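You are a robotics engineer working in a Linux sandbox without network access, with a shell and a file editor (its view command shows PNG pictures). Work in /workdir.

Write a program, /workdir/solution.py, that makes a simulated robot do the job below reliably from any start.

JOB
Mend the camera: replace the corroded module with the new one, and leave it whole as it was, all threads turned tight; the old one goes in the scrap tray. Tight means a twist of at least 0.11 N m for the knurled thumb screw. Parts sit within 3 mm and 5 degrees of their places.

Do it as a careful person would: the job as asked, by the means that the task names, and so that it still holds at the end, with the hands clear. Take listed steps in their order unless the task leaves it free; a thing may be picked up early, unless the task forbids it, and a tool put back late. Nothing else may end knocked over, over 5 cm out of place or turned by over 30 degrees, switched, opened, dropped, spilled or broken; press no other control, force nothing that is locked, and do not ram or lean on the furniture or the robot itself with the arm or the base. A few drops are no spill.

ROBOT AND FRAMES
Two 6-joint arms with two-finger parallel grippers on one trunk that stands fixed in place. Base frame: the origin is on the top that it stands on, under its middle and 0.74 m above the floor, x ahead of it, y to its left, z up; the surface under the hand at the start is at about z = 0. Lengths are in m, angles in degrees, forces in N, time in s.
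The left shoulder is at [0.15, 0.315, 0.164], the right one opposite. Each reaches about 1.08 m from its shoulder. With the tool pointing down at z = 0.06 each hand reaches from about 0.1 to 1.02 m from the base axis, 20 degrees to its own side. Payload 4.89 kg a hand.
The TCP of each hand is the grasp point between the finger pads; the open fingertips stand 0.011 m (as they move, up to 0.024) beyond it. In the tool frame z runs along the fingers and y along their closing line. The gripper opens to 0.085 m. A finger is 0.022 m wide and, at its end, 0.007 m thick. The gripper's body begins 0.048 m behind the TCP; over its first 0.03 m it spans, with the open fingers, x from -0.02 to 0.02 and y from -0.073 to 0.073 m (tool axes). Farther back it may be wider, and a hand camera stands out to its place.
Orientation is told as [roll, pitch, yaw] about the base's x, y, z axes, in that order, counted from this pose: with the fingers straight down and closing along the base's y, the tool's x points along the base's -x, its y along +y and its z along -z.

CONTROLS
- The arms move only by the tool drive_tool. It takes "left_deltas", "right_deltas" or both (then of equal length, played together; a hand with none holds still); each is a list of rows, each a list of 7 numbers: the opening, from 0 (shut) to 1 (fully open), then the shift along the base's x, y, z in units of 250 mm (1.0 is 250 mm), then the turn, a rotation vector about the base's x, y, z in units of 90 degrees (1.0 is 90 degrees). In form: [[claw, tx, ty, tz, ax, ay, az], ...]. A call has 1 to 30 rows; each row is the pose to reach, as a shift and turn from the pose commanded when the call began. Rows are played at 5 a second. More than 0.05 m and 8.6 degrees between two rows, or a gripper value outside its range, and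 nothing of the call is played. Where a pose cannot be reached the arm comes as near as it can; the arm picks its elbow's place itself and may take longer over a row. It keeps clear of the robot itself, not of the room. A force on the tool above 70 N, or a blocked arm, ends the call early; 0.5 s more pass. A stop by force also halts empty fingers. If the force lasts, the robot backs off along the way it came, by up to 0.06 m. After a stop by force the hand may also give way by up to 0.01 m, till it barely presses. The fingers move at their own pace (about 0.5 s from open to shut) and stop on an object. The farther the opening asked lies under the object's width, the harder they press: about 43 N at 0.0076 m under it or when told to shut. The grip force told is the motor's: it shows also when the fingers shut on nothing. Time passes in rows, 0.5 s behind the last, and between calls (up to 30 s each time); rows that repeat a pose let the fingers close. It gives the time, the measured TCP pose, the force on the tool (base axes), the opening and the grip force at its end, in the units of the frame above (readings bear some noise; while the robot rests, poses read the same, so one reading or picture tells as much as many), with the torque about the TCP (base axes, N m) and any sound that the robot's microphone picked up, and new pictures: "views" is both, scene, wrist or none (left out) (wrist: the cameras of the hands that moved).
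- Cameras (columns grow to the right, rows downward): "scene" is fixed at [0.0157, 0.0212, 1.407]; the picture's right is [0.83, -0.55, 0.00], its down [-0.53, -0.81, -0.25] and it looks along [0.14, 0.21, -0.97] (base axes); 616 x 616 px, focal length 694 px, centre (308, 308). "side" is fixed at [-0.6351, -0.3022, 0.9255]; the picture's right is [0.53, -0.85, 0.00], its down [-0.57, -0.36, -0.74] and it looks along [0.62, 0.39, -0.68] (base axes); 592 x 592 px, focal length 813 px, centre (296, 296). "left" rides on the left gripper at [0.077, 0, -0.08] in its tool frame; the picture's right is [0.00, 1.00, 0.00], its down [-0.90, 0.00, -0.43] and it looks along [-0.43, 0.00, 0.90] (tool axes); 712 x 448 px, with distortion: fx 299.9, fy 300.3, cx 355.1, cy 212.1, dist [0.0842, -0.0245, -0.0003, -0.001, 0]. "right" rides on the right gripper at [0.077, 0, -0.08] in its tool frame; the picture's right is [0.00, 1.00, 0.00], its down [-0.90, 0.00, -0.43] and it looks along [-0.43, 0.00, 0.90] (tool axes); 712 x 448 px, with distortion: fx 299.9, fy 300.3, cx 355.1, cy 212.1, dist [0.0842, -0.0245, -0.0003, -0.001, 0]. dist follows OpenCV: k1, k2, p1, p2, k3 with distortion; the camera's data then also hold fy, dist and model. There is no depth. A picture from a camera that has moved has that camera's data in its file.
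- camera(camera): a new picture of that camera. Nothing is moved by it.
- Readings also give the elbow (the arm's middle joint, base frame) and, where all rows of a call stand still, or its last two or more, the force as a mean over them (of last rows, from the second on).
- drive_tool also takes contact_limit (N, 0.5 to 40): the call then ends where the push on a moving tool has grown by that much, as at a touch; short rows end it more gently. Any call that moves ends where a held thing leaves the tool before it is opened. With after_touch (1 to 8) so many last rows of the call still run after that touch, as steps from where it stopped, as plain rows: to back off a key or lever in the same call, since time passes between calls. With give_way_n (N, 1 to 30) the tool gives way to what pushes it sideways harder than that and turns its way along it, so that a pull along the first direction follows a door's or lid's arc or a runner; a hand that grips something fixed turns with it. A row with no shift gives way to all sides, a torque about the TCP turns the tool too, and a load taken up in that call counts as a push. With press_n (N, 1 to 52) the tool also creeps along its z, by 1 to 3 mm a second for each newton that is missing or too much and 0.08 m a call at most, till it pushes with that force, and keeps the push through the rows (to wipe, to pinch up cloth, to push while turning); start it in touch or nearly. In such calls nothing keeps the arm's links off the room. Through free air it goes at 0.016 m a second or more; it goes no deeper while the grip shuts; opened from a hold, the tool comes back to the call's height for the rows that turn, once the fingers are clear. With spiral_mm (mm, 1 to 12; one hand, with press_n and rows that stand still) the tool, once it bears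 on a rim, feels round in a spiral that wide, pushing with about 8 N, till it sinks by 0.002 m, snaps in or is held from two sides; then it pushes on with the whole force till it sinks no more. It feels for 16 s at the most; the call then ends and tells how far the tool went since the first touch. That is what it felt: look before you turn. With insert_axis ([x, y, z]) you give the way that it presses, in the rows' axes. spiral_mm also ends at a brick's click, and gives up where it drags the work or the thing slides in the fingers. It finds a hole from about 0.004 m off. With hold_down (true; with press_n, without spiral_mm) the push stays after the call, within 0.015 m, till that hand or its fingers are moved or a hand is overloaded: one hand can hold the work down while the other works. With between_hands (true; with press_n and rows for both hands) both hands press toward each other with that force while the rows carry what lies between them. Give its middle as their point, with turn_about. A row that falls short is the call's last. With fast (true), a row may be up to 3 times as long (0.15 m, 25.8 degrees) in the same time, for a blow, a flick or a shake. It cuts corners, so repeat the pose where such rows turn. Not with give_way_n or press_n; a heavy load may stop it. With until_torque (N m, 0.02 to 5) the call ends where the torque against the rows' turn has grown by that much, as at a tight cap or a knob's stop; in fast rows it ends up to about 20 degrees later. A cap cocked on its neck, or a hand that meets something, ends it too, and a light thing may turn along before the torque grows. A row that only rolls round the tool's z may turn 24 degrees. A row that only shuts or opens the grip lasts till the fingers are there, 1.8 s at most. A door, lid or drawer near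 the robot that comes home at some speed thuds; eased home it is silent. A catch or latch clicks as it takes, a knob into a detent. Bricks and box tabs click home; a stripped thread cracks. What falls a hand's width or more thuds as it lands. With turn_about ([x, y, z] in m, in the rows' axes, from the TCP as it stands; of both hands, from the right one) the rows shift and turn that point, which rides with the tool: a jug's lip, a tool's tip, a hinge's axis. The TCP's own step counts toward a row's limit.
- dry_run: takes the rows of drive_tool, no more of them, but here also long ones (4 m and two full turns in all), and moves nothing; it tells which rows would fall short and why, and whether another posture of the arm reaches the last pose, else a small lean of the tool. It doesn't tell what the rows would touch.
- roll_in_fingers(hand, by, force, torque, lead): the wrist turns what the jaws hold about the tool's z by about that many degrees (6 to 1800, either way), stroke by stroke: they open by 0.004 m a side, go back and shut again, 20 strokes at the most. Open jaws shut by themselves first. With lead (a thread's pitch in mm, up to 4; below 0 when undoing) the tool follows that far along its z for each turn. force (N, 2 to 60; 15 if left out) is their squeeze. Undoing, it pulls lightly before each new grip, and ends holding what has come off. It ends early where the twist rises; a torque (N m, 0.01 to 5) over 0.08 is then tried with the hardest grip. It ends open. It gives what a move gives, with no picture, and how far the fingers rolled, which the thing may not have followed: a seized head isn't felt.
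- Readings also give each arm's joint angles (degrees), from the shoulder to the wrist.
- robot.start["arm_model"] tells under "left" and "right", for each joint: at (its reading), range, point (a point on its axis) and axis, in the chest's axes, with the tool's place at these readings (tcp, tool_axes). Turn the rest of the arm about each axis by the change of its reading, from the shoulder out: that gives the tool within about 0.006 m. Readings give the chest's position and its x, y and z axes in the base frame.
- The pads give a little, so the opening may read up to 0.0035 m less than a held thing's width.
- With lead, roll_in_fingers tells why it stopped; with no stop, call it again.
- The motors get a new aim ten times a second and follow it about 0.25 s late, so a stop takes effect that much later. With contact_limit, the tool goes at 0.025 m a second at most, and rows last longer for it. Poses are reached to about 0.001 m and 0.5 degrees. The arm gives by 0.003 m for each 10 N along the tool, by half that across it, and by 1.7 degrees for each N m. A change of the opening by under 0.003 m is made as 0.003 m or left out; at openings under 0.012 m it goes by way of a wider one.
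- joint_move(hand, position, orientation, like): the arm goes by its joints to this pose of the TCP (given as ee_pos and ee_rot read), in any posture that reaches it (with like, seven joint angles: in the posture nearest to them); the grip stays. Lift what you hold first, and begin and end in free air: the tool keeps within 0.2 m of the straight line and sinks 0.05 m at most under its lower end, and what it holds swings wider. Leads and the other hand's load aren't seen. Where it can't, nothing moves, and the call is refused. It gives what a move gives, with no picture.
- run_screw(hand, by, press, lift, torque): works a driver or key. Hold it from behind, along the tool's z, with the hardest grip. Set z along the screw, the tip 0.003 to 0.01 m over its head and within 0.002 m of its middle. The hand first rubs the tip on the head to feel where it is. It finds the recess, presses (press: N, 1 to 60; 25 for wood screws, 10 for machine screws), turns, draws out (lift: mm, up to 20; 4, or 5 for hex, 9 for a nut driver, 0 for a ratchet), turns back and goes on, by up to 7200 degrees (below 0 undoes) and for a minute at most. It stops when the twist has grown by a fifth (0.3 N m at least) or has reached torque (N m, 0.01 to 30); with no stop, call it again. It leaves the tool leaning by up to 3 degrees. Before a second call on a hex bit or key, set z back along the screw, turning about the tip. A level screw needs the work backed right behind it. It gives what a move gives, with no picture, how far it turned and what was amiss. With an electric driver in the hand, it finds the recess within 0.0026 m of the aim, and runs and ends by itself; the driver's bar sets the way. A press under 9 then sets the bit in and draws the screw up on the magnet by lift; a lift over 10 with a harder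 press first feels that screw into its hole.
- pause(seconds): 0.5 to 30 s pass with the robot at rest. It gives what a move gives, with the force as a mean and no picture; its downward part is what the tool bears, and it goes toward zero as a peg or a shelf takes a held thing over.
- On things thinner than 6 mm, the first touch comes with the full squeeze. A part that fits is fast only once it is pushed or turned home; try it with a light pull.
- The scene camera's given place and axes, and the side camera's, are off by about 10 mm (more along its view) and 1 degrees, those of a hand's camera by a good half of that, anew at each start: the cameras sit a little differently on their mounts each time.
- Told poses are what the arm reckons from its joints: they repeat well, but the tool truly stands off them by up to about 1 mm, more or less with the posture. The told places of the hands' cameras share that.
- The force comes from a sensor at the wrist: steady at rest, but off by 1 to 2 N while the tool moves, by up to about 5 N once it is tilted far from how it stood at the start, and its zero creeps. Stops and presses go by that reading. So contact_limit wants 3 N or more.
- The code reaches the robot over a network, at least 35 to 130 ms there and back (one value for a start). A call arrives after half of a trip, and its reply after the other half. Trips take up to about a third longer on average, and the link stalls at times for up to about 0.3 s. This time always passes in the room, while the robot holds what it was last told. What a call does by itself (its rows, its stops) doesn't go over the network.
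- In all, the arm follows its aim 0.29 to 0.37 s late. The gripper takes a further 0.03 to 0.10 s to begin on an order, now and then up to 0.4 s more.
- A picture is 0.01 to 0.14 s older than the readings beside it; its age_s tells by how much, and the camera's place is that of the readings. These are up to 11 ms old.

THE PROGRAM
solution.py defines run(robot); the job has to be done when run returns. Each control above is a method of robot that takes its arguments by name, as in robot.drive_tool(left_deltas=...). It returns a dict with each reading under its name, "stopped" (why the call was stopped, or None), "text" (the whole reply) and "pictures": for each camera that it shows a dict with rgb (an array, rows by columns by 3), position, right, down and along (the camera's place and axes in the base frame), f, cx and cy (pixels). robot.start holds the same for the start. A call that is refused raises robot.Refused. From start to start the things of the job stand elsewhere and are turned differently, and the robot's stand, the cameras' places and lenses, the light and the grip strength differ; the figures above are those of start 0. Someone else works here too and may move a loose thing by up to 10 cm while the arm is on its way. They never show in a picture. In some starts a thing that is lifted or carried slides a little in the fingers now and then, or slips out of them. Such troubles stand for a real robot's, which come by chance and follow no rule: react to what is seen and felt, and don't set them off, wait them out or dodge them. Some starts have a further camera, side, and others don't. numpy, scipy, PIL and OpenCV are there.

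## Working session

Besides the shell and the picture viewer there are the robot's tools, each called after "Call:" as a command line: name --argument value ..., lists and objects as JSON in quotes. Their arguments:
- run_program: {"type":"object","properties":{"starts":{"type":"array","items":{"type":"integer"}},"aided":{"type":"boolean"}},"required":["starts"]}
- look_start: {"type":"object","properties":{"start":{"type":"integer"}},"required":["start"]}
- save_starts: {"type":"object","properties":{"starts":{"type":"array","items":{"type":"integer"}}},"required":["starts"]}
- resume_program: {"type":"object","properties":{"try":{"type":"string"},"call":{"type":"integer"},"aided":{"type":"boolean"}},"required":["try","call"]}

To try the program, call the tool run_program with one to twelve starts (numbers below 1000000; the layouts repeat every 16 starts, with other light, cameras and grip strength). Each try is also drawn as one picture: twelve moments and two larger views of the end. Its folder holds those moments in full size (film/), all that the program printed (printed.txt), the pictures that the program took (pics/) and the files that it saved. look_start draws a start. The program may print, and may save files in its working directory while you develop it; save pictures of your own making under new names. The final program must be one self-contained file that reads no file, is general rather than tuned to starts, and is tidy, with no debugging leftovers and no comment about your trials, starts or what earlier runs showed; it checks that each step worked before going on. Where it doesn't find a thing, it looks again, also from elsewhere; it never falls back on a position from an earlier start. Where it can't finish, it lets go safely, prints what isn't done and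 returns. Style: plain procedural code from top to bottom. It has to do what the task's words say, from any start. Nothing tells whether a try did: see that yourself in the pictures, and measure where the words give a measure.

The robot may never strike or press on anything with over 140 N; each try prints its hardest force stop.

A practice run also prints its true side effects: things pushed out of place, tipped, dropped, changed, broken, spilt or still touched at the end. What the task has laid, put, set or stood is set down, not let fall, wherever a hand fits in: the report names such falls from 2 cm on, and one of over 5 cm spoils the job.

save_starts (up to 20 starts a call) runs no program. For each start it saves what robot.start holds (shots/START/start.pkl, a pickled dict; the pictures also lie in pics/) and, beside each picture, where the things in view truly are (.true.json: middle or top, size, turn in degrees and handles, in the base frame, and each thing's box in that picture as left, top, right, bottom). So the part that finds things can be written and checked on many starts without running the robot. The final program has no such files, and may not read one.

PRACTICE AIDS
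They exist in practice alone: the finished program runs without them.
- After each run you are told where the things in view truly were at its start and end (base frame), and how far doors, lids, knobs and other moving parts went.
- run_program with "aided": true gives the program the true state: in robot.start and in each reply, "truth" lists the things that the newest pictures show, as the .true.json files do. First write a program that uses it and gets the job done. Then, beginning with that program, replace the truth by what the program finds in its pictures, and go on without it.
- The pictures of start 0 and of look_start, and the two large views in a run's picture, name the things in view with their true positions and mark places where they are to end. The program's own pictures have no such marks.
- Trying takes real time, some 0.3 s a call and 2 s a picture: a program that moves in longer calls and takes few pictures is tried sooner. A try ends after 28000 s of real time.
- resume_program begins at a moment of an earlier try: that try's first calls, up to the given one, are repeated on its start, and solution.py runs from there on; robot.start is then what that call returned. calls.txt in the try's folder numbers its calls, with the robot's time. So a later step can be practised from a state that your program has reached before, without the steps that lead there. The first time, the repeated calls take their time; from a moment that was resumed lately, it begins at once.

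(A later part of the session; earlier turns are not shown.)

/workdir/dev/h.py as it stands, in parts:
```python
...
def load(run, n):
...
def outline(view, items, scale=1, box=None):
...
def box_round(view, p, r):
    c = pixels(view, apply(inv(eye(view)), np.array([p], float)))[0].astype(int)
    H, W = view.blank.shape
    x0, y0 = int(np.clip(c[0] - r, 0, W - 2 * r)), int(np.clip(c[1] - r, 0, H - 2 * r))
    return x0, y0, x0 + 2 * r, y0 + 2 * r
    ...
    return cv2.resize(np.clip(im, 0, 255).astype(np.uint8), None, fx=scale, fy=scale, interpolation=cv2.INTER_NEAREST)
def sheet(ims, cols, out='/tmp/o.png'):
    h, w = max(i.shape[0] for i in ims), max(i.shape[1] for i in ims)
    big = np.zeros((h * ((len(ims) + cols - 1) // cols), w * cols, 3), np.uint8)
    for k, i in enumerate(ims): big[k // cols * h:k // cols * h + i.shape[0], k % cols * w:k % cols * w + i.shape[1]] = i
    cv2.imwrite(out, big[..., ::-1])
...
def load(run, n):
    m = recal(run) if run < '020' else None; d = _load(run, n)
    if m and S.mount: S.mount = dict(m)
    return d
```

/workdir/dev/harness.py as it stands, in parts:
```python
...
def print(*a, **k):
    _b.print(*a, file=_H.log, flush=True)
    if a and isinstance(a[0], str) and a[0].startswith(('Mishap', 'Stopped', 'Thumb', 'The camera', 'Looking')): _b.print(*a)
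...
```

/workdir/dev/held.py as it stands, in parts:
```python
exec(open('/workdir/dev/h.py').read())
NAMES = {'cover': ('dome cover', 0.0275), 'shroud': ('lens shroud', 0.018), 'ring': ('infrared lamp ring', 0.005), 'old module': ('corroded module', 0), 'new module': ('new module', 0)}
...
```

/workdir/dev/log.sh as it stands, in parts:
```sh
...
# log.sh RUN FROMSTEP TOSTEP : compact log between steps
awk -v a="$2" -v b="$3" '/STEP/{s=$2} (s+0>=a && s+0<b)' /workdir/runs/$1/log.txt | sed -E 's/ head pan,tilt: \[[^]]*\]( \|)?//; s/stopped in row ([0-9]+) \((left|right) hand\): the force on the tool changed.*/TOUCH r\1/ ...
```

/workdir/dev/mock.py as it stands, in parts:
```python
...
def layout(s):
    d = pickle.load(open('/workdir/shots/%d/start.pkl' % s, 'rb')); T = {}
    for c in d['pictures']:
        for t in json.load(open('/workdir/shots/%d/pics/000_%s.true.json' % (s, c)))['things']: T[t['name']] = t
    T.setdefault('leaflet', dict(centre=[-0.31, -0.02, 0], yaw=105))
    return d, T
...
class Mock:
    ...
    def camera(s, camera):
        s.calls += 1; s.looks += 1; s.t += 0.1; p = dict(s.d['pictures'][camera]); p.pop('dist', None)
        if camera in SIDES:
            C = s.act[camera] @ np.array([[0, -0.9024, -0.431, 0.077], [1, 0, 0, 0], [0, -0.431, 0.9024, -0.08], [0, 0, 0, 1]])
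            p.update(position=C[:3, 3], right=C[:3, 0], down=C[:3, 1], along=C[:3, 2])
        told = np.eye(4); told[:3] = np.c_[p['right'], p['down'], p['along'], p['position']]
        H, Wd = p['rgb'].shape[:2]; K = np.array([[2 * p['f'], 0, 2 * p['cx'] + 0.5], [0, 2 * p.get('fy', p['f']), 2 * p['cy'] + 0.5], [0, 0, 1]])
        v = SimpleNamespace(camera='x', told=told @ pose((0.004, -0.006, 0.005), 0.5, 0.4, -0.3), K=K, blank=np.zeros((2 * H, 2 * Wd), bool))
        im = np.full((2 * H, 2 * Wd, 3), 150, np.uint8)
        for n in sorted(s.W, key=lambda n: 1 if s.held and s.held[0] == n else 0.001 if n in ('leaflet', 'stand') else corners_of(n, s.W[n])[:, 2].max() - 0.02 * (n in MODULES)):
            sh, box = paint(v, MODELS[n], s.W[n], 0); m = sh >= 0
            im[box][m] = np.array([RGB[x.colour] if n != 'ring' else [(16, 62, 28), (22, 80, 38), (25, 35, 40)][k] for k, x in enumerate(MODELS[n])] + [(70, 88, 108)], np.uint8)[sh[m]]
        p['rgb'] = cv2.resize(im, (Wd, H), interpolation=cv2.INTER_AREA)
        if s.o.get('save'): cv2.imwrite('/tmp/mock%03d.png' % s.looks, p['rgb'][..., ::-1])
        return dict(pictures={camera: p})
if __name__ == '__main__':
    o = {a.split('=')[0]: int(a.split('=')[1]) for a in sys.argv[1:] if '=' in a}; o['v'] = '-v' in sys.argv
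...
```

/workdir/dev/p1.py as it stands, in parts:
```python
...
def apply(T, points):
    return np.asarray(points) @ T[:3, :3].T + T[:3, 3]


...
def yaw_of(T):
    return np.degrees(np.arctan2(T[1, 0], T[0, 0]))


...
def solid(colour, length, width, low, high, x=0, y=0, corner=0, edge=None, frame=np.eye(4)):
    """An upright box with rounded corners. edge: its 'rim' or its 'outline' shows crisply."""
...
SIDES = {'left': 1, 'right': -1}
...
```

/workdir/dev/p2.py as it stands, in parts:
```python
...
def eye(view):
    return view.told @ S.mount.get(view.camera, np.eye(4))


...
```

```bash
cd /workdir; ls runs/020_start20/film runs/020_start20/pics | head -30; cat runs/020_start20/log.txt | cut -c1-260 | head -40; python3 - <<'E'
import json,glob
for s in range(16):
    T={}
    for f in glob.glob('shots/%d/pics/*.true.json'%s):
        for t in json.load(open(f))['things']: T[t['name']]=t
    print(s, sorted(T)) if s<2 else None
E
```

```text
runs/020_start20/film:
00_0s.png
01_24s.png
02_45s.png
03_58s.png
04_77s.png
05_98s.png
06_118s.png
07_147s.png
08_176s.png
09_200s.png
10_242s.png
11_285s.png

runs/020_start20/pics:
000_left.json
000_left.png
000_right.json
000_right.png
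000_scene.json
000_scene.png
000_side.json
000_side.png
005_right.json
005_right.png
009_right.json
009_right.png
013_right.json
013_right.png
016_right.json
   c1 2 l find_bench>shift_by>straight 4 [0.5605, -0.0222, 0.4399] [-0.1, -0.1, 0.0] F [0.2, -0.4, -0.1] Tz -0.01 w 0.0852 
   c2 3 r find_bench>shift_by>straight 4 [0.469, -0.6364, 0.4402] [-0.1, 0.0, -0.1] F [-0.1, -0.1, -0.4] Tz -0.02 w 0.0852 
   c3 10 r survey_board>look_at>go 21 [0.1712, -0.2081, 0.3598] [0.1, 0.1, -45.0] F [0.4, 0.2, 0.1] Tz 0.01 w 0.0852 
  c4 pic v001 right ['survey_board', 'look_at']
   c5 16 r survey_board>look_at>go 24 [0.2565, -0.2886, 0.3601] [0.3, -0.1, 68.0] F [-0.6, 0.6, 0.1] Tz 0.0 w 0.0852 
   c6 18 r survey_board>look_at>go 3 [0.2601, -0.2948, 0.3598] [0.3, -0.1, 74.9] F [-0.3, 0.4, -0.1] Tz 0.0 w 0.0852 
  c7 pic v002 right ['survey_board', 'look_at']
   c8 24 r survey_board>look_at>go 28 [0.1789, -0.2126, 0.3597] [-0.3, 0.0, -173.0] F [0.3, 0.1, 0.0] Tz 0.0 w 0.0852 
   c9 26 r survey_board>look_at>go 3 [0.1718, -0.2089, 0.3604] [-0.3, 0.1, -164.8] F [0.4, 0.1, 0.0] Tz -0.01 w 0.0852 
  c10 pic v003 right ['survey_board', 'look_at']
  CAL 3 share 0.99 [ 225.3 -269.2    0. ] z([0. 0. 1.]) y-44.9 [array([ -2.15,   6.09, -12.04]), array([ 0.57, -0.45, -0.72])] err [ 0.3  0.8 -0.5] truth [0.225, -0.27, 0.062] yaw -45.0 tilt 0 0.2s
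  FIT tray like 0.95 [ 466.1 -393.6    0. ] z([0. 0. 1.]) y154.3 moved [-0.2  0.   0. ] [0. 0. 0.] err [ 4.1  0.4 -0. ] truth None yaw -26.0 tilt None
  FIT tray like 0.96 [ 465.1 -393.     0. ] z([0. 0. 1.]) y-25.8 moved [-0.2  0.   0. ] [0. 0. 0.] err [3.1 1.  0. ] truth None yaw -26.0 tilt None
  FIT new module like 0.80 [ 355.7 -219.2   15. ] z([-0.387  0.922  0.   ]) y-157.2 moved [-0.3  0.1  0. ] [0.  0.  1.3] err [-0.3  1.8  0. ] truth [0.356, -0.221, 0.015] yaw 115.0 tilt 90
  FIT new module like 0.85 [ 356.2 -220.    15. ] z([-0.402  0.916  0.   ]) y113.7 moved [ 0.4 -0.4  0. ] [ 0.   0.  -0.6] err [0.2 1.  0. ] truth [0.356, -0.221, 0.015] yaw 115.0 tilt 90
  TABLE 0.9s 
     leaflet [469.9 -33.5   0. ] z([0. 0. 1.]) y-49.4 err [ 0.9  3.5 -0. ] truth [0.469, -0.037, 0.133] yaw -50.0 tilt 0 
     tray [ 465.1 -393.     0. ] z([0. 0. 1.]) y-25.8 err [3.1 1.  0. ] truth None yaw -26.0 tilt None 
     new module [ 356.2 -220.    15. ] z([-0.402  0.916  0.   ]) y113.7 err [0.2 1.  0. ] truth [0.356, -0.221, 0.015] yaw 115.0 tilt 90
   c11 30 r survey_board>look_at>go 8 [0.1455, -0.1894, 0.161] [19.8, 0.0, -135.2] F [0.3, -0.6, 1.7] Tz 0.02 w 0.0852 
  c12 pic v004 right ['survey_board', 'look_at']
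   c13 35 r survey_board>look_at>go 23 [0.2688, -0.3125, 0.1699] [0.0, -0.1, 135.2] F [-0.1, 0.6, 0.0] Tz 0.0 w 0.0852 
  c14 pic v005 right ['survey_board', 'look_at']
   c15 39 r survey_board>look_at>go 15 [0.1816, -0.2255, 0.1695] [0.2, -0.2, 44.9] F [0.3, -0.2, 0.2] Tz -0.01 w 0.0852 
  c16 pic v006 right ['survey_board', 'look_at']
   c17 45 r survey_board>look_at>go 22 [0.2687, -0.3131, 0.1701] [0.2, 0.4, -45.2] F [-0.2, 0.0, -0.3] Tz 0.0 w 0.0852 
  c18 pic v007 right ['survey_board', 'look_at']
  CAL 7 share 0.96 [ 225.2 -269.2    0. ] z([0. 0. 1.]) y-44.9 [array([ -2.98,   5.71, -11.69]), array([ 0.54, -0.38, -0.58])] err [ 0.2  0.8 -0.5] truth [0.225, -0.27, 0.062] yaw -45.0 tilt 0 0.4s
   c19 47 l find_bench>take_over>go 3 [0.5565, -0.0166, 0.4754] [-0.1, 0.0, 0.0] F [0.1, -0.2, -0.2] Tz 0.0 w 0.0852 the left forearm leant on something, up to 72 N | stopped in row 3 (left hand): the arm was blocked (forearm on something outside)
Mishap: the left arm was held up on its way
   c20 49 l attempt>recover>set_fingers 3 [0.5573, -0.0175, 0.4753] [-0.1, 0.1, 0.0] F [0.2, -0.5, -0.9] Tz -0.01 w 0.0852 the left forearm leant on something, up to 30 N
   c21 50 l recover>shift_by>straight 2 [0.5573, -0.0175, 0.4753] [-0.1, 0.1, 0.0] F [0.1, -0.3, -1.0] Tz 0.0 w 0.0852 the left forearm leant on something, up to 21 N
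   c22 51 l find_bench>shift_by>straight 2 [0.5573, -0.0175, 0.4753] [-0.1, 0.1, 0.0] F [-0.1, -0.2, -1.1] Tz 0.0 w 0.0852 the left forearm leant on something, up to 20 N
   c23 54 r find_bench>shift_by>straight 9 [0.2686, -0.3133, 0.4394] [0.2, 0.3, -45.1] F [-0.5, 0.4, -0.6] Tz -0.02 w 0.0852 the left forearm leant on something, up to 21 N
   c24 58 r survey_board>look_at>go 7 [0.1712, -0.2083, 0.3604] [-0.1, 0.1, -45.2] F [-0.2, 0.0, 0.3] Tz 0.0 w 0.0852 the left forearm leant on something, up to 17 N
  c25 pic v008 right ['survey_board', 'look_at']
   c26 64 r survey_board>look_at>go 24 [0.2564, -0.2891, 0.3599] [0.3, 0.0, 68.1] F [-0.5, 0.4, 0.3] Tz 0.0 w 0.0852 the left forearm leant on something, up to 14 N
   c27 65 r survey_board>look_at>go 3 [0.2601, -0.295, 0.3598] [0.3, 0.0, 75.0] F [-0.6, 0.2, -0.1] Tz 0.01 w 0.0852 the left forearm leant on something, up to 14 N
  c28 pic v009 right ['survey_board', 'look_at']
   c29 72 r survey_board>look_at>go 28 [0.1787, -0.2127, 0.3599] [-0.3, -0.1, -172.9] F [0.3, -0.4, -0.1] Tz 0.0 w 0.0852 the left forearm leant on something, up to 14 N
0 ['corroded module', 'dome cover', 'infrared lamp ring', 'knurled thumb screw', 'leaflet', 'lens shroud', 'new module', 'scrap']
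1 ['corroded module', 'dome cover', 'infrared lamp ring', 'knurled thumb screw', 'leaflet', 'lens shroud', 'new module', 'scrap']
```

View /workdir/runs/020_start20/film.png

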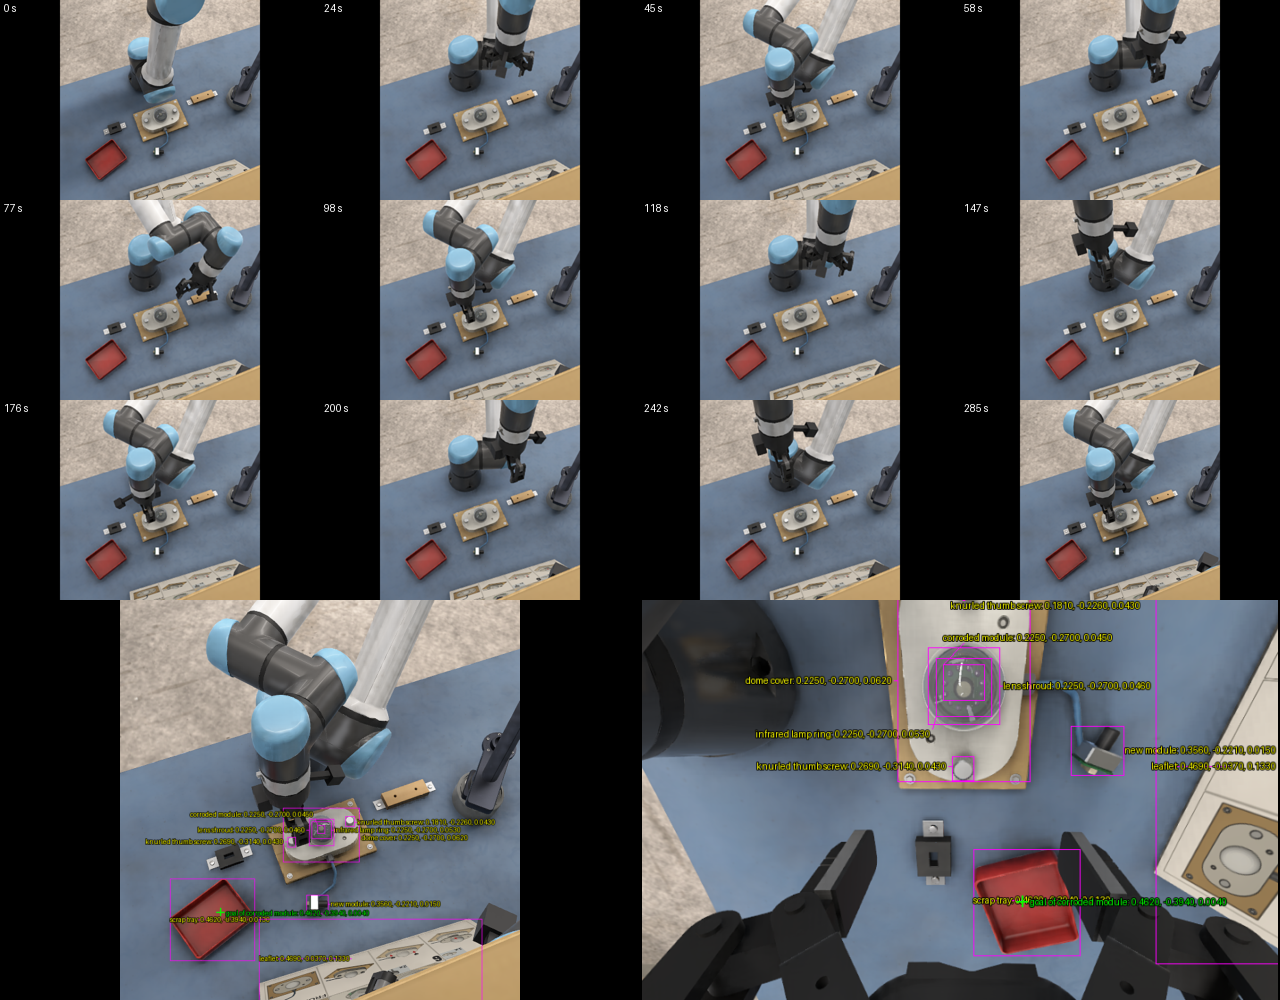

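```bash
cd /workdir; cat > /tmp/sh.py <<'E'
import sys; sys.argv=['x']
exec(open('/workdir/dev/mock.py').read().split("if __name__")[0])
ims=[]
shelf=[solid(None, 3000, 240, 760, 780, y=470)]
for n in range(16):
    m=Mock(n,{}); d=m.d
    print(n, 'board', m.B[:2,3], '%.0f'%yaw_of(m.B), 'hands in board frame', [np.round(apply(inv(m.B), d[h+'_ee_pos'])*1000) for h in SIDES], [np.round(apply(inv(m.B), d[h+'_elbow'])*1000) for h in SIDES], list(d['pictures']))
    for c in ('scene','side'):
        if c not in d['pictures']: continue
        p=d['pictures'][c]; im=np.ascontiguousarray(p['rgb']).copy()
        told=np.eye(4); told[:3]=np.c_[p['right'],p['down'],p['along'],p['position']]
        for y,z,col in ((.35,.76,(255,0,0)),(.35,.78,(0,255,0))):
            P=apply(inv(told)@m.B, np.c_[np.linspace(-1.5,1.5,61),np.full(61,y),np.full(61,z)])
            for q in P:
                if q[2]>.05: cv2.circle(im,(int(q[0]/q[2]*p['f']+p['cx']),int(q[1]/q[2]*p['f']+p['cy'])),3,col,-1)
        im=cv2.resize(im,(300,300),interpolation=cv2.INTER_AREA); cv2.putText(im,'%d %s'%(n,c),(5,15),0,.5,(255,255,0),1); ims.append(im)
cols=6
big=np.zeros((300*((len(ims)+cols-1)//cols),300*cols,3),np.uint8)
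for k,i in enumerate(ims): big[k//cols*300:k//cols*300+300,k%cols*300:k%cols*300+300]=i
cv2.imwrite('/tmp/o.png',big[...,::-1])
E
python3 /tmp/sh.py
```

```text
0 board [0.154 0.199] -135 hands in board frame [array([-509.,  -57.,  318.]), array([-49., 280., 344.])] [array([ -29., -220.,  585.]), array([452., 368., 586.])] ['scene', 'right', 'left', 'side']
1 board [ 0.225 -0.27 ] -45 hands in board frame [array([-44., 272., 333.]), array([ 420., -302.,  352.])] [array([-543.,  368.,  585.]), array([ -73., -182.,  582.])] ['scene', 'right', 'left', 'side']
2 board [0.118 0.2  ] -90 hands in board frame [array([-380.,  365.,  295.]), array([482., 395., 294.])] [array([-179.,  -99.,  585.]), array([613., -92., 588.])] ['scene', 'right', 'left', 'side']
3 board [ 0.225 -0.27 ] -45 hands in board frame [array([-47., 275., 322.]), array([426.,  -1., 346.])] [array([-547.,  369.,  585.]), array([ -32., -220.,  589.])] ['scene', 'right', 'left', 'side']
4 board [ 0.225 -0.27 ] -45 hands in board frame [array([-40., 267., 362.]), array([267.,  14., 313.])] [array([-538.,  368.,  584.]), array([-157., -266.,  561.])] ['scene', 'right', 'left', 'side']
5 board [ 0.26  -0.305] -45 hands in board frame [array([-119.,  300.,  273.]), array([196., -45., 278.])] [array([-616.,  368.,  587.]), array([-270., -250.,  533.])] ['scene', 'right', 'left', 'side']
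6 board [ 0.26  -0.306] -45 hands in board frame [array([-54., 358., 297.]), array([ 377., -302.,  341.])] [array([-559.,  384.,  578.]), array([-117., -184.,  584.])] ['scene', 'right', 'left', 'side']
7 board [ 0.225 -0.27 ] -45 hands in board frame [array([ 30., 315., 272.]), array([ 424., -303.,  329.])] [array([-470.,  381.,  567.]), array([ -71., -183.,  583.])] ['scene', 'right', 'left', 'side']
8 board [ 0.19  -0.235] -45 hands in board frame [array([ 93., 296., 335.]), array([361., 295., 272.])] [array([-409.,  378.,  563.]), array([ 109., -141.,  575.])] ['scene', 'right', 'left', 'side']
9 board [ 0.225 -0.27 ] -45 hands in board frame [array([ 41., 301., 322.]), array([ 432., -303.,  267.])] [array([-460.,  378.,  564.]), array([ -56., -191.,  585.])] ['scene', 'right', 'left', 'side']
10 board [ 0.225 -0.27 ] -45 hands in board frame [array([-53., 282., 354.]), array([346.,   3., 360.])] [array([-554.,  368.,  586.]), array([-101., -238.,  579.])] ['scene', 'right', 'left', 'side']
11 board [0.225 0.27 ] -135 hands in board frame [array([-424.,  -24.,  268.]), array([-18., 331., 290.])] [array([  37., -219.,  588.]), array([486., 383., 572.])] ['scene', 'right', 'left', 'side']
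12 board [0.225 0.27 ] -135 hands in board frame [array([-431.,  -10.,  321.]), array([ -9., 343., 288.])] [array([  31., -219.,  589.]), array([495., 383., 575.])] ['scene', 'right', 'left', 'side']
13 board [0.225 0.27 ] -135 hands in board frame [array([-454.,   -3.,  291.]), array([ 58., 288., 333.])] [array([   4., -215.,  589.]), array([559., 369., 587.])] ['scene', 'right', 'left', 'side']
14 board [ 0.19  -0.235] -45 hands in board frame [array([ 10., 265., 328.]), array([361., 294., 272.])] [array([-488.,  368.,  584.]), array([ 108., -142.,  575.])] ['scene', 'right', 'left', 'side']
15 board [ 0.032 -0.15 ] 90 hands in board frame [array([ 135., -443.,  274.]), array([-475., -480.,  290.])] [array([ 510., -107.,  577.]), array([-258.,  -25.,  589.])] ['scene', 'right', 'left', 'side']
```

View /tmp/o.png

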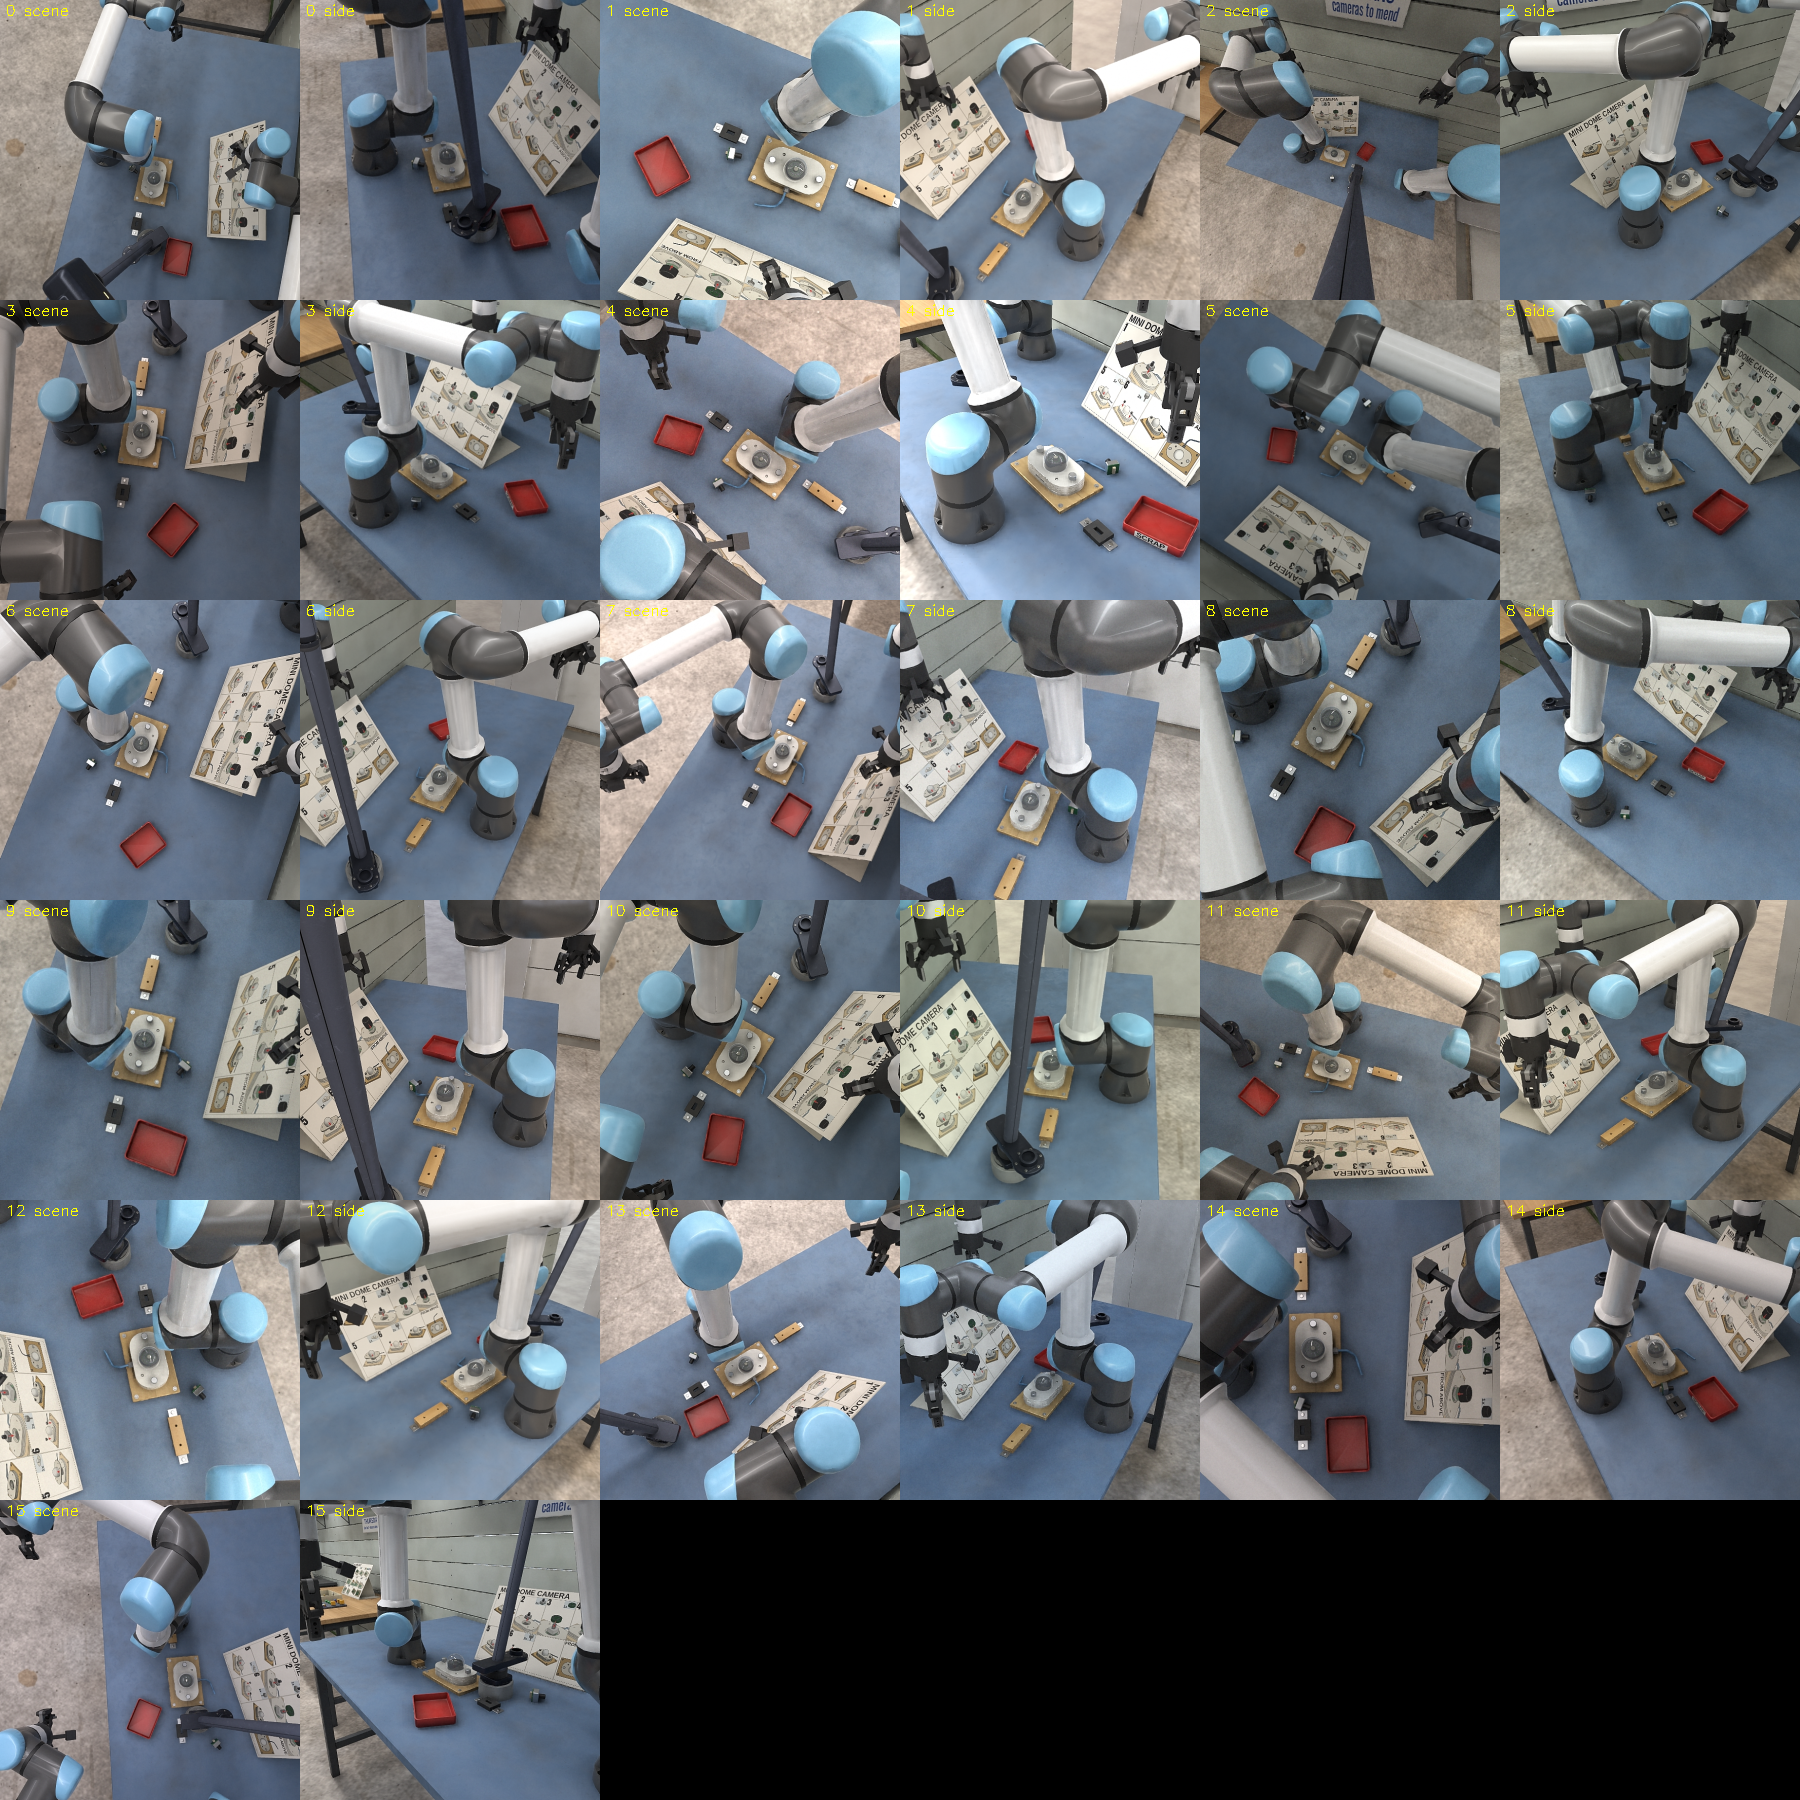

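```bash
cd /workdir; grep -h -B0 "LOCATE" runs/020_start*/log.txt | wc -l; for s in 16 17 19 22 23 24 26 27 28 29 31; do awk -v s=$s '/pic v/{p=$3} /LOCATE/{print s, p, $0}' runs/020_start$s/log.txt | sed -E 's/ +/ /g; s/\[ /[/g' | awk '{print}' | grep -E "ring|shroud|none" | sed -E 's/LOCATE //; s/(sure [0-9.]+) \[[^]]*\] z\([^)]*\) y[-0-9.]+/\1/; s/truth \[[^]]*\]//' | cut -c1-130; done
```

```text
315
16 v051 shroud sure 0.84 tilt 0 board [-50. 130. 1.] err [-0.2 0.9 0.9]  yaw -139.0 tilt 0 1.9s
17 v015 shroud sure 0.74 tilt 0 board [-343. 338. 1.] err [-0.2 0.7 0.9]  yaw -64.0 tilt 0 2.1s
17 v047 ring sure 0.54 tilt 180 board [29. 166. 11.] err [-0.6 0.8 0.6]  yaw 44.0 tilt 0 1.9s
17 v052 ring sure 0.51 tilt 180 board [29. 166. 10.] err [-0.6 0.6 0.4]  yaw 44.0 tilt 0 2.0s
17 v056 ring sure 0.50 tilt 179 board [29. 166. 11.] err [-0.9 0.7 0.6]  yaw 44.0 tilt 0 2.0s
17 v060 ring sure 0.57 tilt 179 board [29. 166. 10.] err [-0.8 0.7 0.3]  yaw 44.0 tilt 0 2.0s
19 v050 shroud sure 0.92 tilt 0 board [-159. 92. 0.] err [-1.1 -0.4 0.3]  yaw -3.0 tilt 0 1.9s
19 v053 shroud sure 0.89 tilt 0 board [-158. 93. 0.] err [-0.7 -0.6 0.4]  yaw -3.0 tilt 0 1.9s
22 v017 shroud sure 0.44 tilt 4 board [-0. -2. 14.] err [-188.7 4.3 14.1]  yaw -75.0 tilt 0 2.6s
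22 v020 shroud sure 0.41 tilt 3 board [-2. -0. 14.] err [-188.4 5.5 14.3]  yaw -75.0 tilt 0 2.3s
22 v025 shroud sure 0.89 tilt 0 board [136. 131. 1.] err [0.3 0.8 0.8]  yaw -75.0 tilt 0 2.2s
23 v015 shroud sure 0.81 tilt 0 board [2. 161. 0.] err [-1.2 -0.9 0.5]  yaw -132.0 tilt 0 2.3s
23 v021 ring sure 0.85 tilt 1 board [-1. -1. 49.] err [-0.8 -0.1 1.1]  yaw -45.0 tilt 0 1.9s
23 v050 ring sure 0.48 tilt 179 board [-221. 62. 10.] err [-0.6 -0.3 0.4]  yaw -21.0 tilt 0 1.8s
23 v055 ring sure 0.54 tilt 179 board [-221. 62. 11.] err [-0.8 0.1 0.6]  yaw -21.0 tilt 0 1.7s
23 v059 ring sure 0.50 tilt 180 board [-221. 62. 10.] err [-0.8 -0.2 0.4]  yaw -21.0 tilt 0 1.8s
23 v063 ring sure 0.53 tilt 179 board [-221. 62. 10.] err [-0.7 -0.1 0.2]  yaw -21.0 tilt 0 1.8s
23 v067 ring sure 0.49 tilt 173 board [-222. 61. 11.] err [-1.6 -0.3 1.3]  yaw -21.0 tilt 0 1.9s
23 v071 ring sure 0.52 tilt 179 board [-221. 62. 10.] err [-0.8 -0.2 0.5]  yaw -21.0 tilt 0 1.7s
23 v075 ring sure 0.54 tilt 180 board [-221. 62. 11.] err [-0.8 0.1 0.5]  yaw -21.0 tilt 0 1.8s
23 v080 ring sure 0.50 tilt 179 board [-221. 62. 11.] err [-0.6 -0.1 0.8]  yaw -21.0 tilt 0 1.7s
23 v084 ring sure 0.50 tilt 180 board [-221. 62. 11.] err [-0.8 -0.1 0.6]  yaw -21.0 tilt 0 1.9s
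23 v088 ring sure 0.53 tilt 179 board [-221. 62. 10.] err [-0.9 -0.1 0.5]  yaw -21.0 tilt 0 2.2s
23 v092 ring sure 0.92 tilt 0 board [-221. 62. 1.] err [-0.8 -0. 0.8]  yaw -21.0 tilt 0 1.6s
24 v014 none
24 v019 none
24 v023 none
24 v027 none
24 v031 none
24 v035 none
24 v039 shroud sure 0.60 tilt 64 board [95. 219. 20.] err [-0.7 -1.6 2.8]  yaw -114.0 tilt 90 2.2s
24 v042 none
24 v047 none
24 v052 none
24 v056 none
24 v060 none
24 v066 none
24 v070 none
24 v074 none
24 v078 none
24 v082 none
24 v086 none
24 v089 shroud sure 0.61 tilt 69 board [93. 217. 20.] err [-2.1 -1.3 0.9]  yaw -112.0 tilt 90 1.7s
24 v092 none
24 v097 none
24 v102 none
24 v106 none
24 v111 none
24 v115 shroud sure 0.59 tilt 59 board [110. 210. 19.] err [-2. 2.3 3.6]  yaw -106.0 tilt 90 2.0s
24 v118 none
24 v123 none
24 v128 none
24 v132 none
24 v137 none
24 v141 none
24 v146 none
24 v151 none
24 v155 none
24 v159 none
26 v021 shroud sure 0.68 tilt 9 board [-64. 97. 4.] err [1.1 0.9 3.5]  yaw -43.0 tilt 180 1.9s
26 v024 shroud sure 0.66 tilt 11 board [-62. 94. 5.] err [1.7 -0. 4.3]  yaw -43.0 tilt 180 2.3s
27 v016 ring sure 0.89 tilt 1 board [-1. 0. 49.] err [0.6 -0.3 1.4]  yaw -135.0 tilt 0 2.0s
27 v057 shroud sure 0.89 tilt 89 board [-63. 118. 27.] err [0.3 0.1 1.8]  yaw -144.0 tilt 90 1.8s
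28 v014 shroud sure 0.79 tilt 1 board [-1. 0. 29.] err [0.7 0.9 1.1]  yaw -135.0 tilt 0 2.5s
28 v020 ring sure 0.46 tilt 174 board [41. 168. 11.] err [-0.1 1.8 1.3]  yaw -135.0 tilt 0 2.2s
28 v025 ring sure 0.53 tilt 179 board [42. 169. 11.] err [0.4 1.2 0.8]  yaw -135.0 tilt 0 2.2s
28 v029 ring sure 0.54 tilt 179 board [42. 169. 11.] err [0.4 1.2 1.1]  yaw -135.0 tilt 0 1.7s
28 v033 ring sure 0.51 tilt 179 board [42. 169. 11.] err [0.3 1.2 0.7]  yaw -135.0 tilt 0 2.2s
28 v037 ring sure 0.57 tilt 179 board [41. 168. 11.] err [0.3 1.5 0.8]  yaw -135.0 tilt 0 1.9s
28 v043 ring sure 0.89 tilt 90 board [34. 167. 21.] err [0.6 1.6 1.5]  yaw 148.0 tilt 90 1.9s
28 v077 shroud sure 0.69 tilt 19 board [-87. 115. 11.] err [-1.5 1. 4.5]  yaw 6.0 tilt 161 2.3s
28 v080 shroud sure 0.69 tilt 17 board [-86. 115. 11.] err [-0.7 0.7 4. ]  yaw 6.0 tilt 161 2.0s
29 v027 ring sure 0.56 tilt 179 board [-230. -119. 11.] err [-1. 0.7 0.8]  yaw -139.0 tilt 0 2.2s
29 v033 ring sure 0.90 tilt 90 board [-247. -99. 20.] err [-1. 1.1 0.7]  yaw -164.0 tilt 90 1.5s
29 v040 ring sure 0.52 tilt 179 board [-232. -106. 10.] err [-1.5 0.1 0.4]  yaw 3.0 tilt 0 2.1s
31 v019 ring sure 0.49 tilt 178 board [149. -75. 10.] err [0.6 -0.5 0.5]  yaw 90.0 tilt 0 1.8s
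31 v022 ring sure 0.46 tilt 179 board [149. -75. 11.] err [0.6 -0.4 0.7]  yaw 90.0 tilt 0 1.9s
31 v027 ring sure 0.91 tilt 1 board [149. -75. 0.] err [0.6 -0.4 0.4]  yaw 90.0 tilt 0 1.8s
```

```bash
cd /workdir; cat > /tmp/a.py <<'E'
exec(open('/workdir/dev/h.py').read())
ims=[]
for run,ns,name in (('17',(45,46,47),'infrared lamp ring'),('28',(41,42,43),'infrared lamp ring'),('29',(31,32,33),'infrared lamp ring'),('19',(48,49,50),'lens shroud'),('26',(19,20,21),'lens shroud'),('27',(55,56,57),'lens shroud'),('24',(37,38,39),'lens shroud'),('28',(75,76,77),'lens shroud')):
    for n in ns:
        d=load('020_start'+run,n); t=d['T'].get(name)
        if not t: ims.append(np.zeros((10,10,3),np.uint8)); continue
        im=outline(d['view'],[],2,box_round(d['view'],t['centre'],65)); im=np.clip(255*(im/255.)**0.7,0,255).astype(np.uint8)
        cv2.putText(im,'%s v%d t%s'%(run,n,t.get('tilt')),(3,12),0,.45,(255,255,0),1); ims.append(im)
sheet(ims,6)
E
python3 /tmp/a.py
```

```text
(no output)
```

View /tmp/o.png

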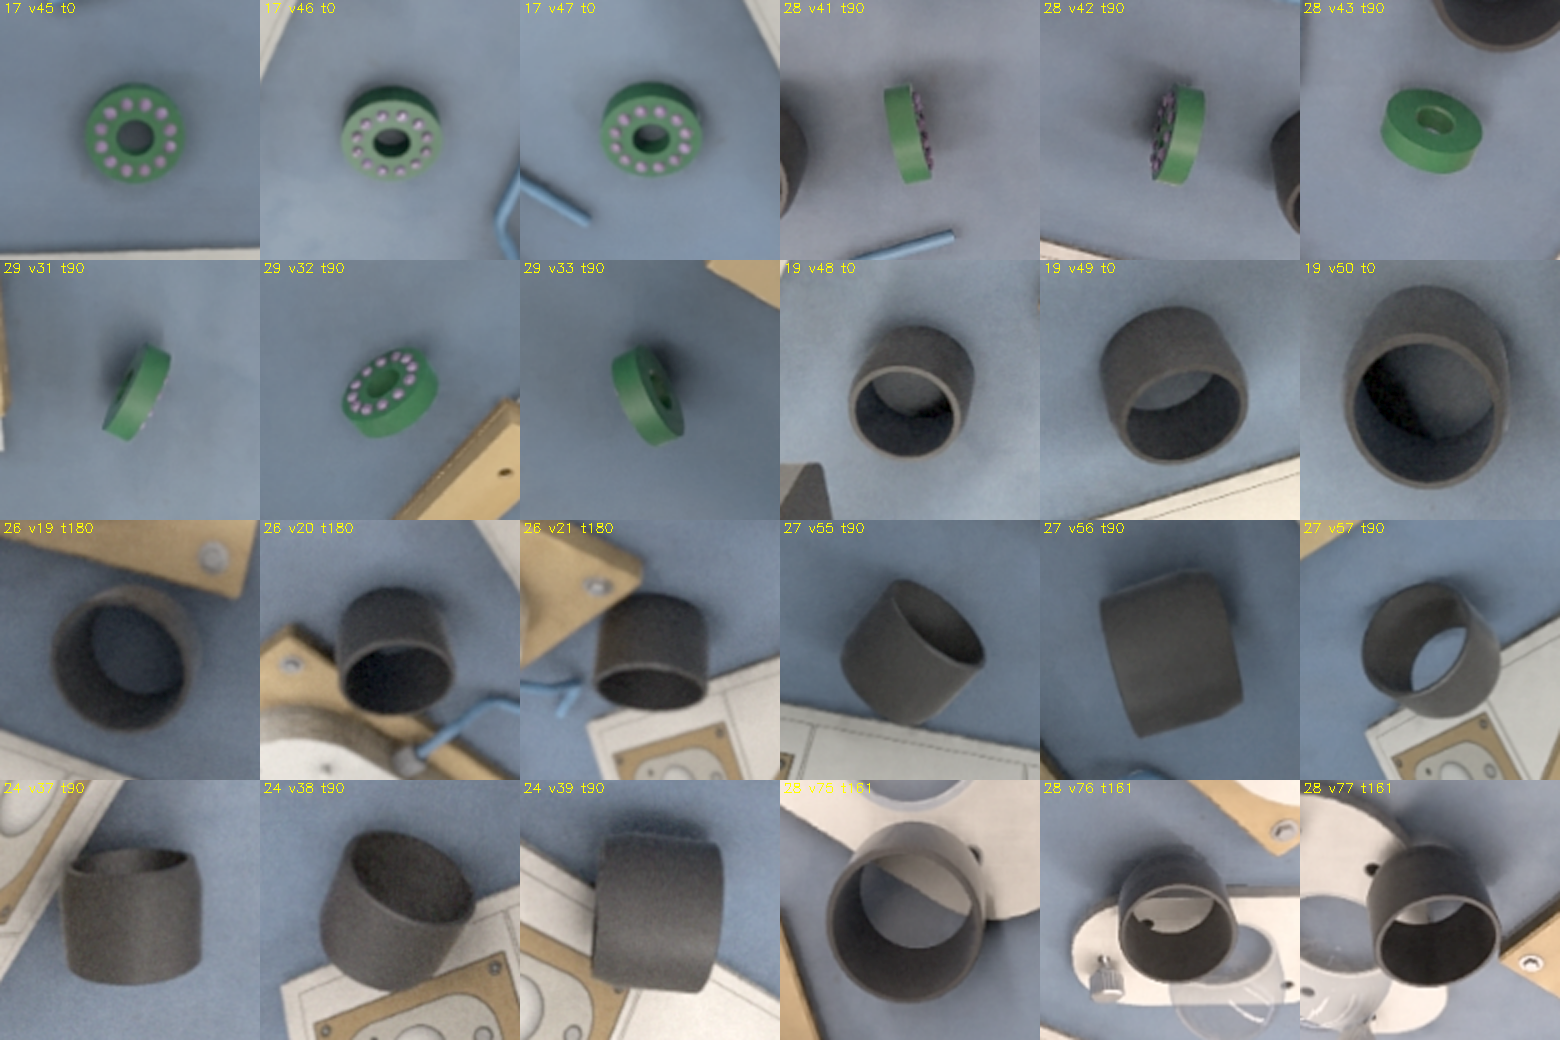

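```bash
cd /workdir; cat dev/bench.py; cat dev/mocks.sh; nproc; free -g | head -2
```

```text
"""bench.py NAME..: fit errors on the saved pictures of resting parts"""
exec(open('/workdir/dev/h.py').read())
NAMES = {'cover': ('dome cover', 0.0275), 'shroud': ('lens shroud', 0.018), 'ring': ('infrared lamp ring', 0.005), 'new module': ('new module', 0), 'tray': ('scrap', 0.004)}
RUNS = [a for a in sys.argv[1:] if '_start' in a] or ['019_start0', '019_start5', '019_start9', '019_start14', '016_start1', '016_start5']
for run in RUNS:
    E = {}
    for f in sorted(glob.glob('/workdir/runs/%s/v*.pkl' % run)):
        n = int(f[-7:-4])
        if n < 8 or run == '019_start0' and 45 < n < 95: continue
        d = load(run, n)
        if d['cam'] == 'scene' or S.held: continue
        for name in [a for a in sys.argv[1:] if a in NAMES]:
            t = d['T'].get(NAMES[name][0]); z = NAMES[name][1]
            if not t: continue
            c = np.array(t.get('centre', t.get('top')))
            if c[2] > 0.04 or norm(c - measured(S.hand)[:3, 3]) > 0.25 or norm((c - measured(S.hand)[:3, 3])[:2]) > 0.08: continue
            if name == 'new module':
                if name not in S.things or norm(S.things[name][:3, 3] - c) > 0.006: continue
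                T = nudged(S.things[name], c - S.things[name][:3, 3])
            else: T = pose((*c[:2], 0), t['yaw'])
            like, F = fitted(name, backdrop(d['view'], (name,)), nudged(T, (0.002, -0.002, 0)), 0.003)
            E.setdefault(name, []).append((like, norm((F - T)[:2, 3]) * 1000))
    for name, e in E.items(): print(run, name, ' '.join('%.2f/%.1f' % x for x in e))
#!/bin/bash
export OMP_NUM_THREADS=1; cd /workdir
(timeout 570 python3 dev/mock.py 0 1 2 3 4 5 6 7 "$@" > /tmp/m1.txt 2>&1 &  timeout 570 python3 dev/mock.py 8 9 10 11 12 13 14 15 "$@" > /tmp/m2.txt 2>&1; wait); cat /tmp/m1.txt /tmp/m2.txt | sed 's/Not done.*//; s/Mishap: /M:/g; s/np.float64//g' | cut -c1-${W:-260}
2
               total        used        free      shared  buff/cache   available
Mem:               3           0           3           0           0           3
```

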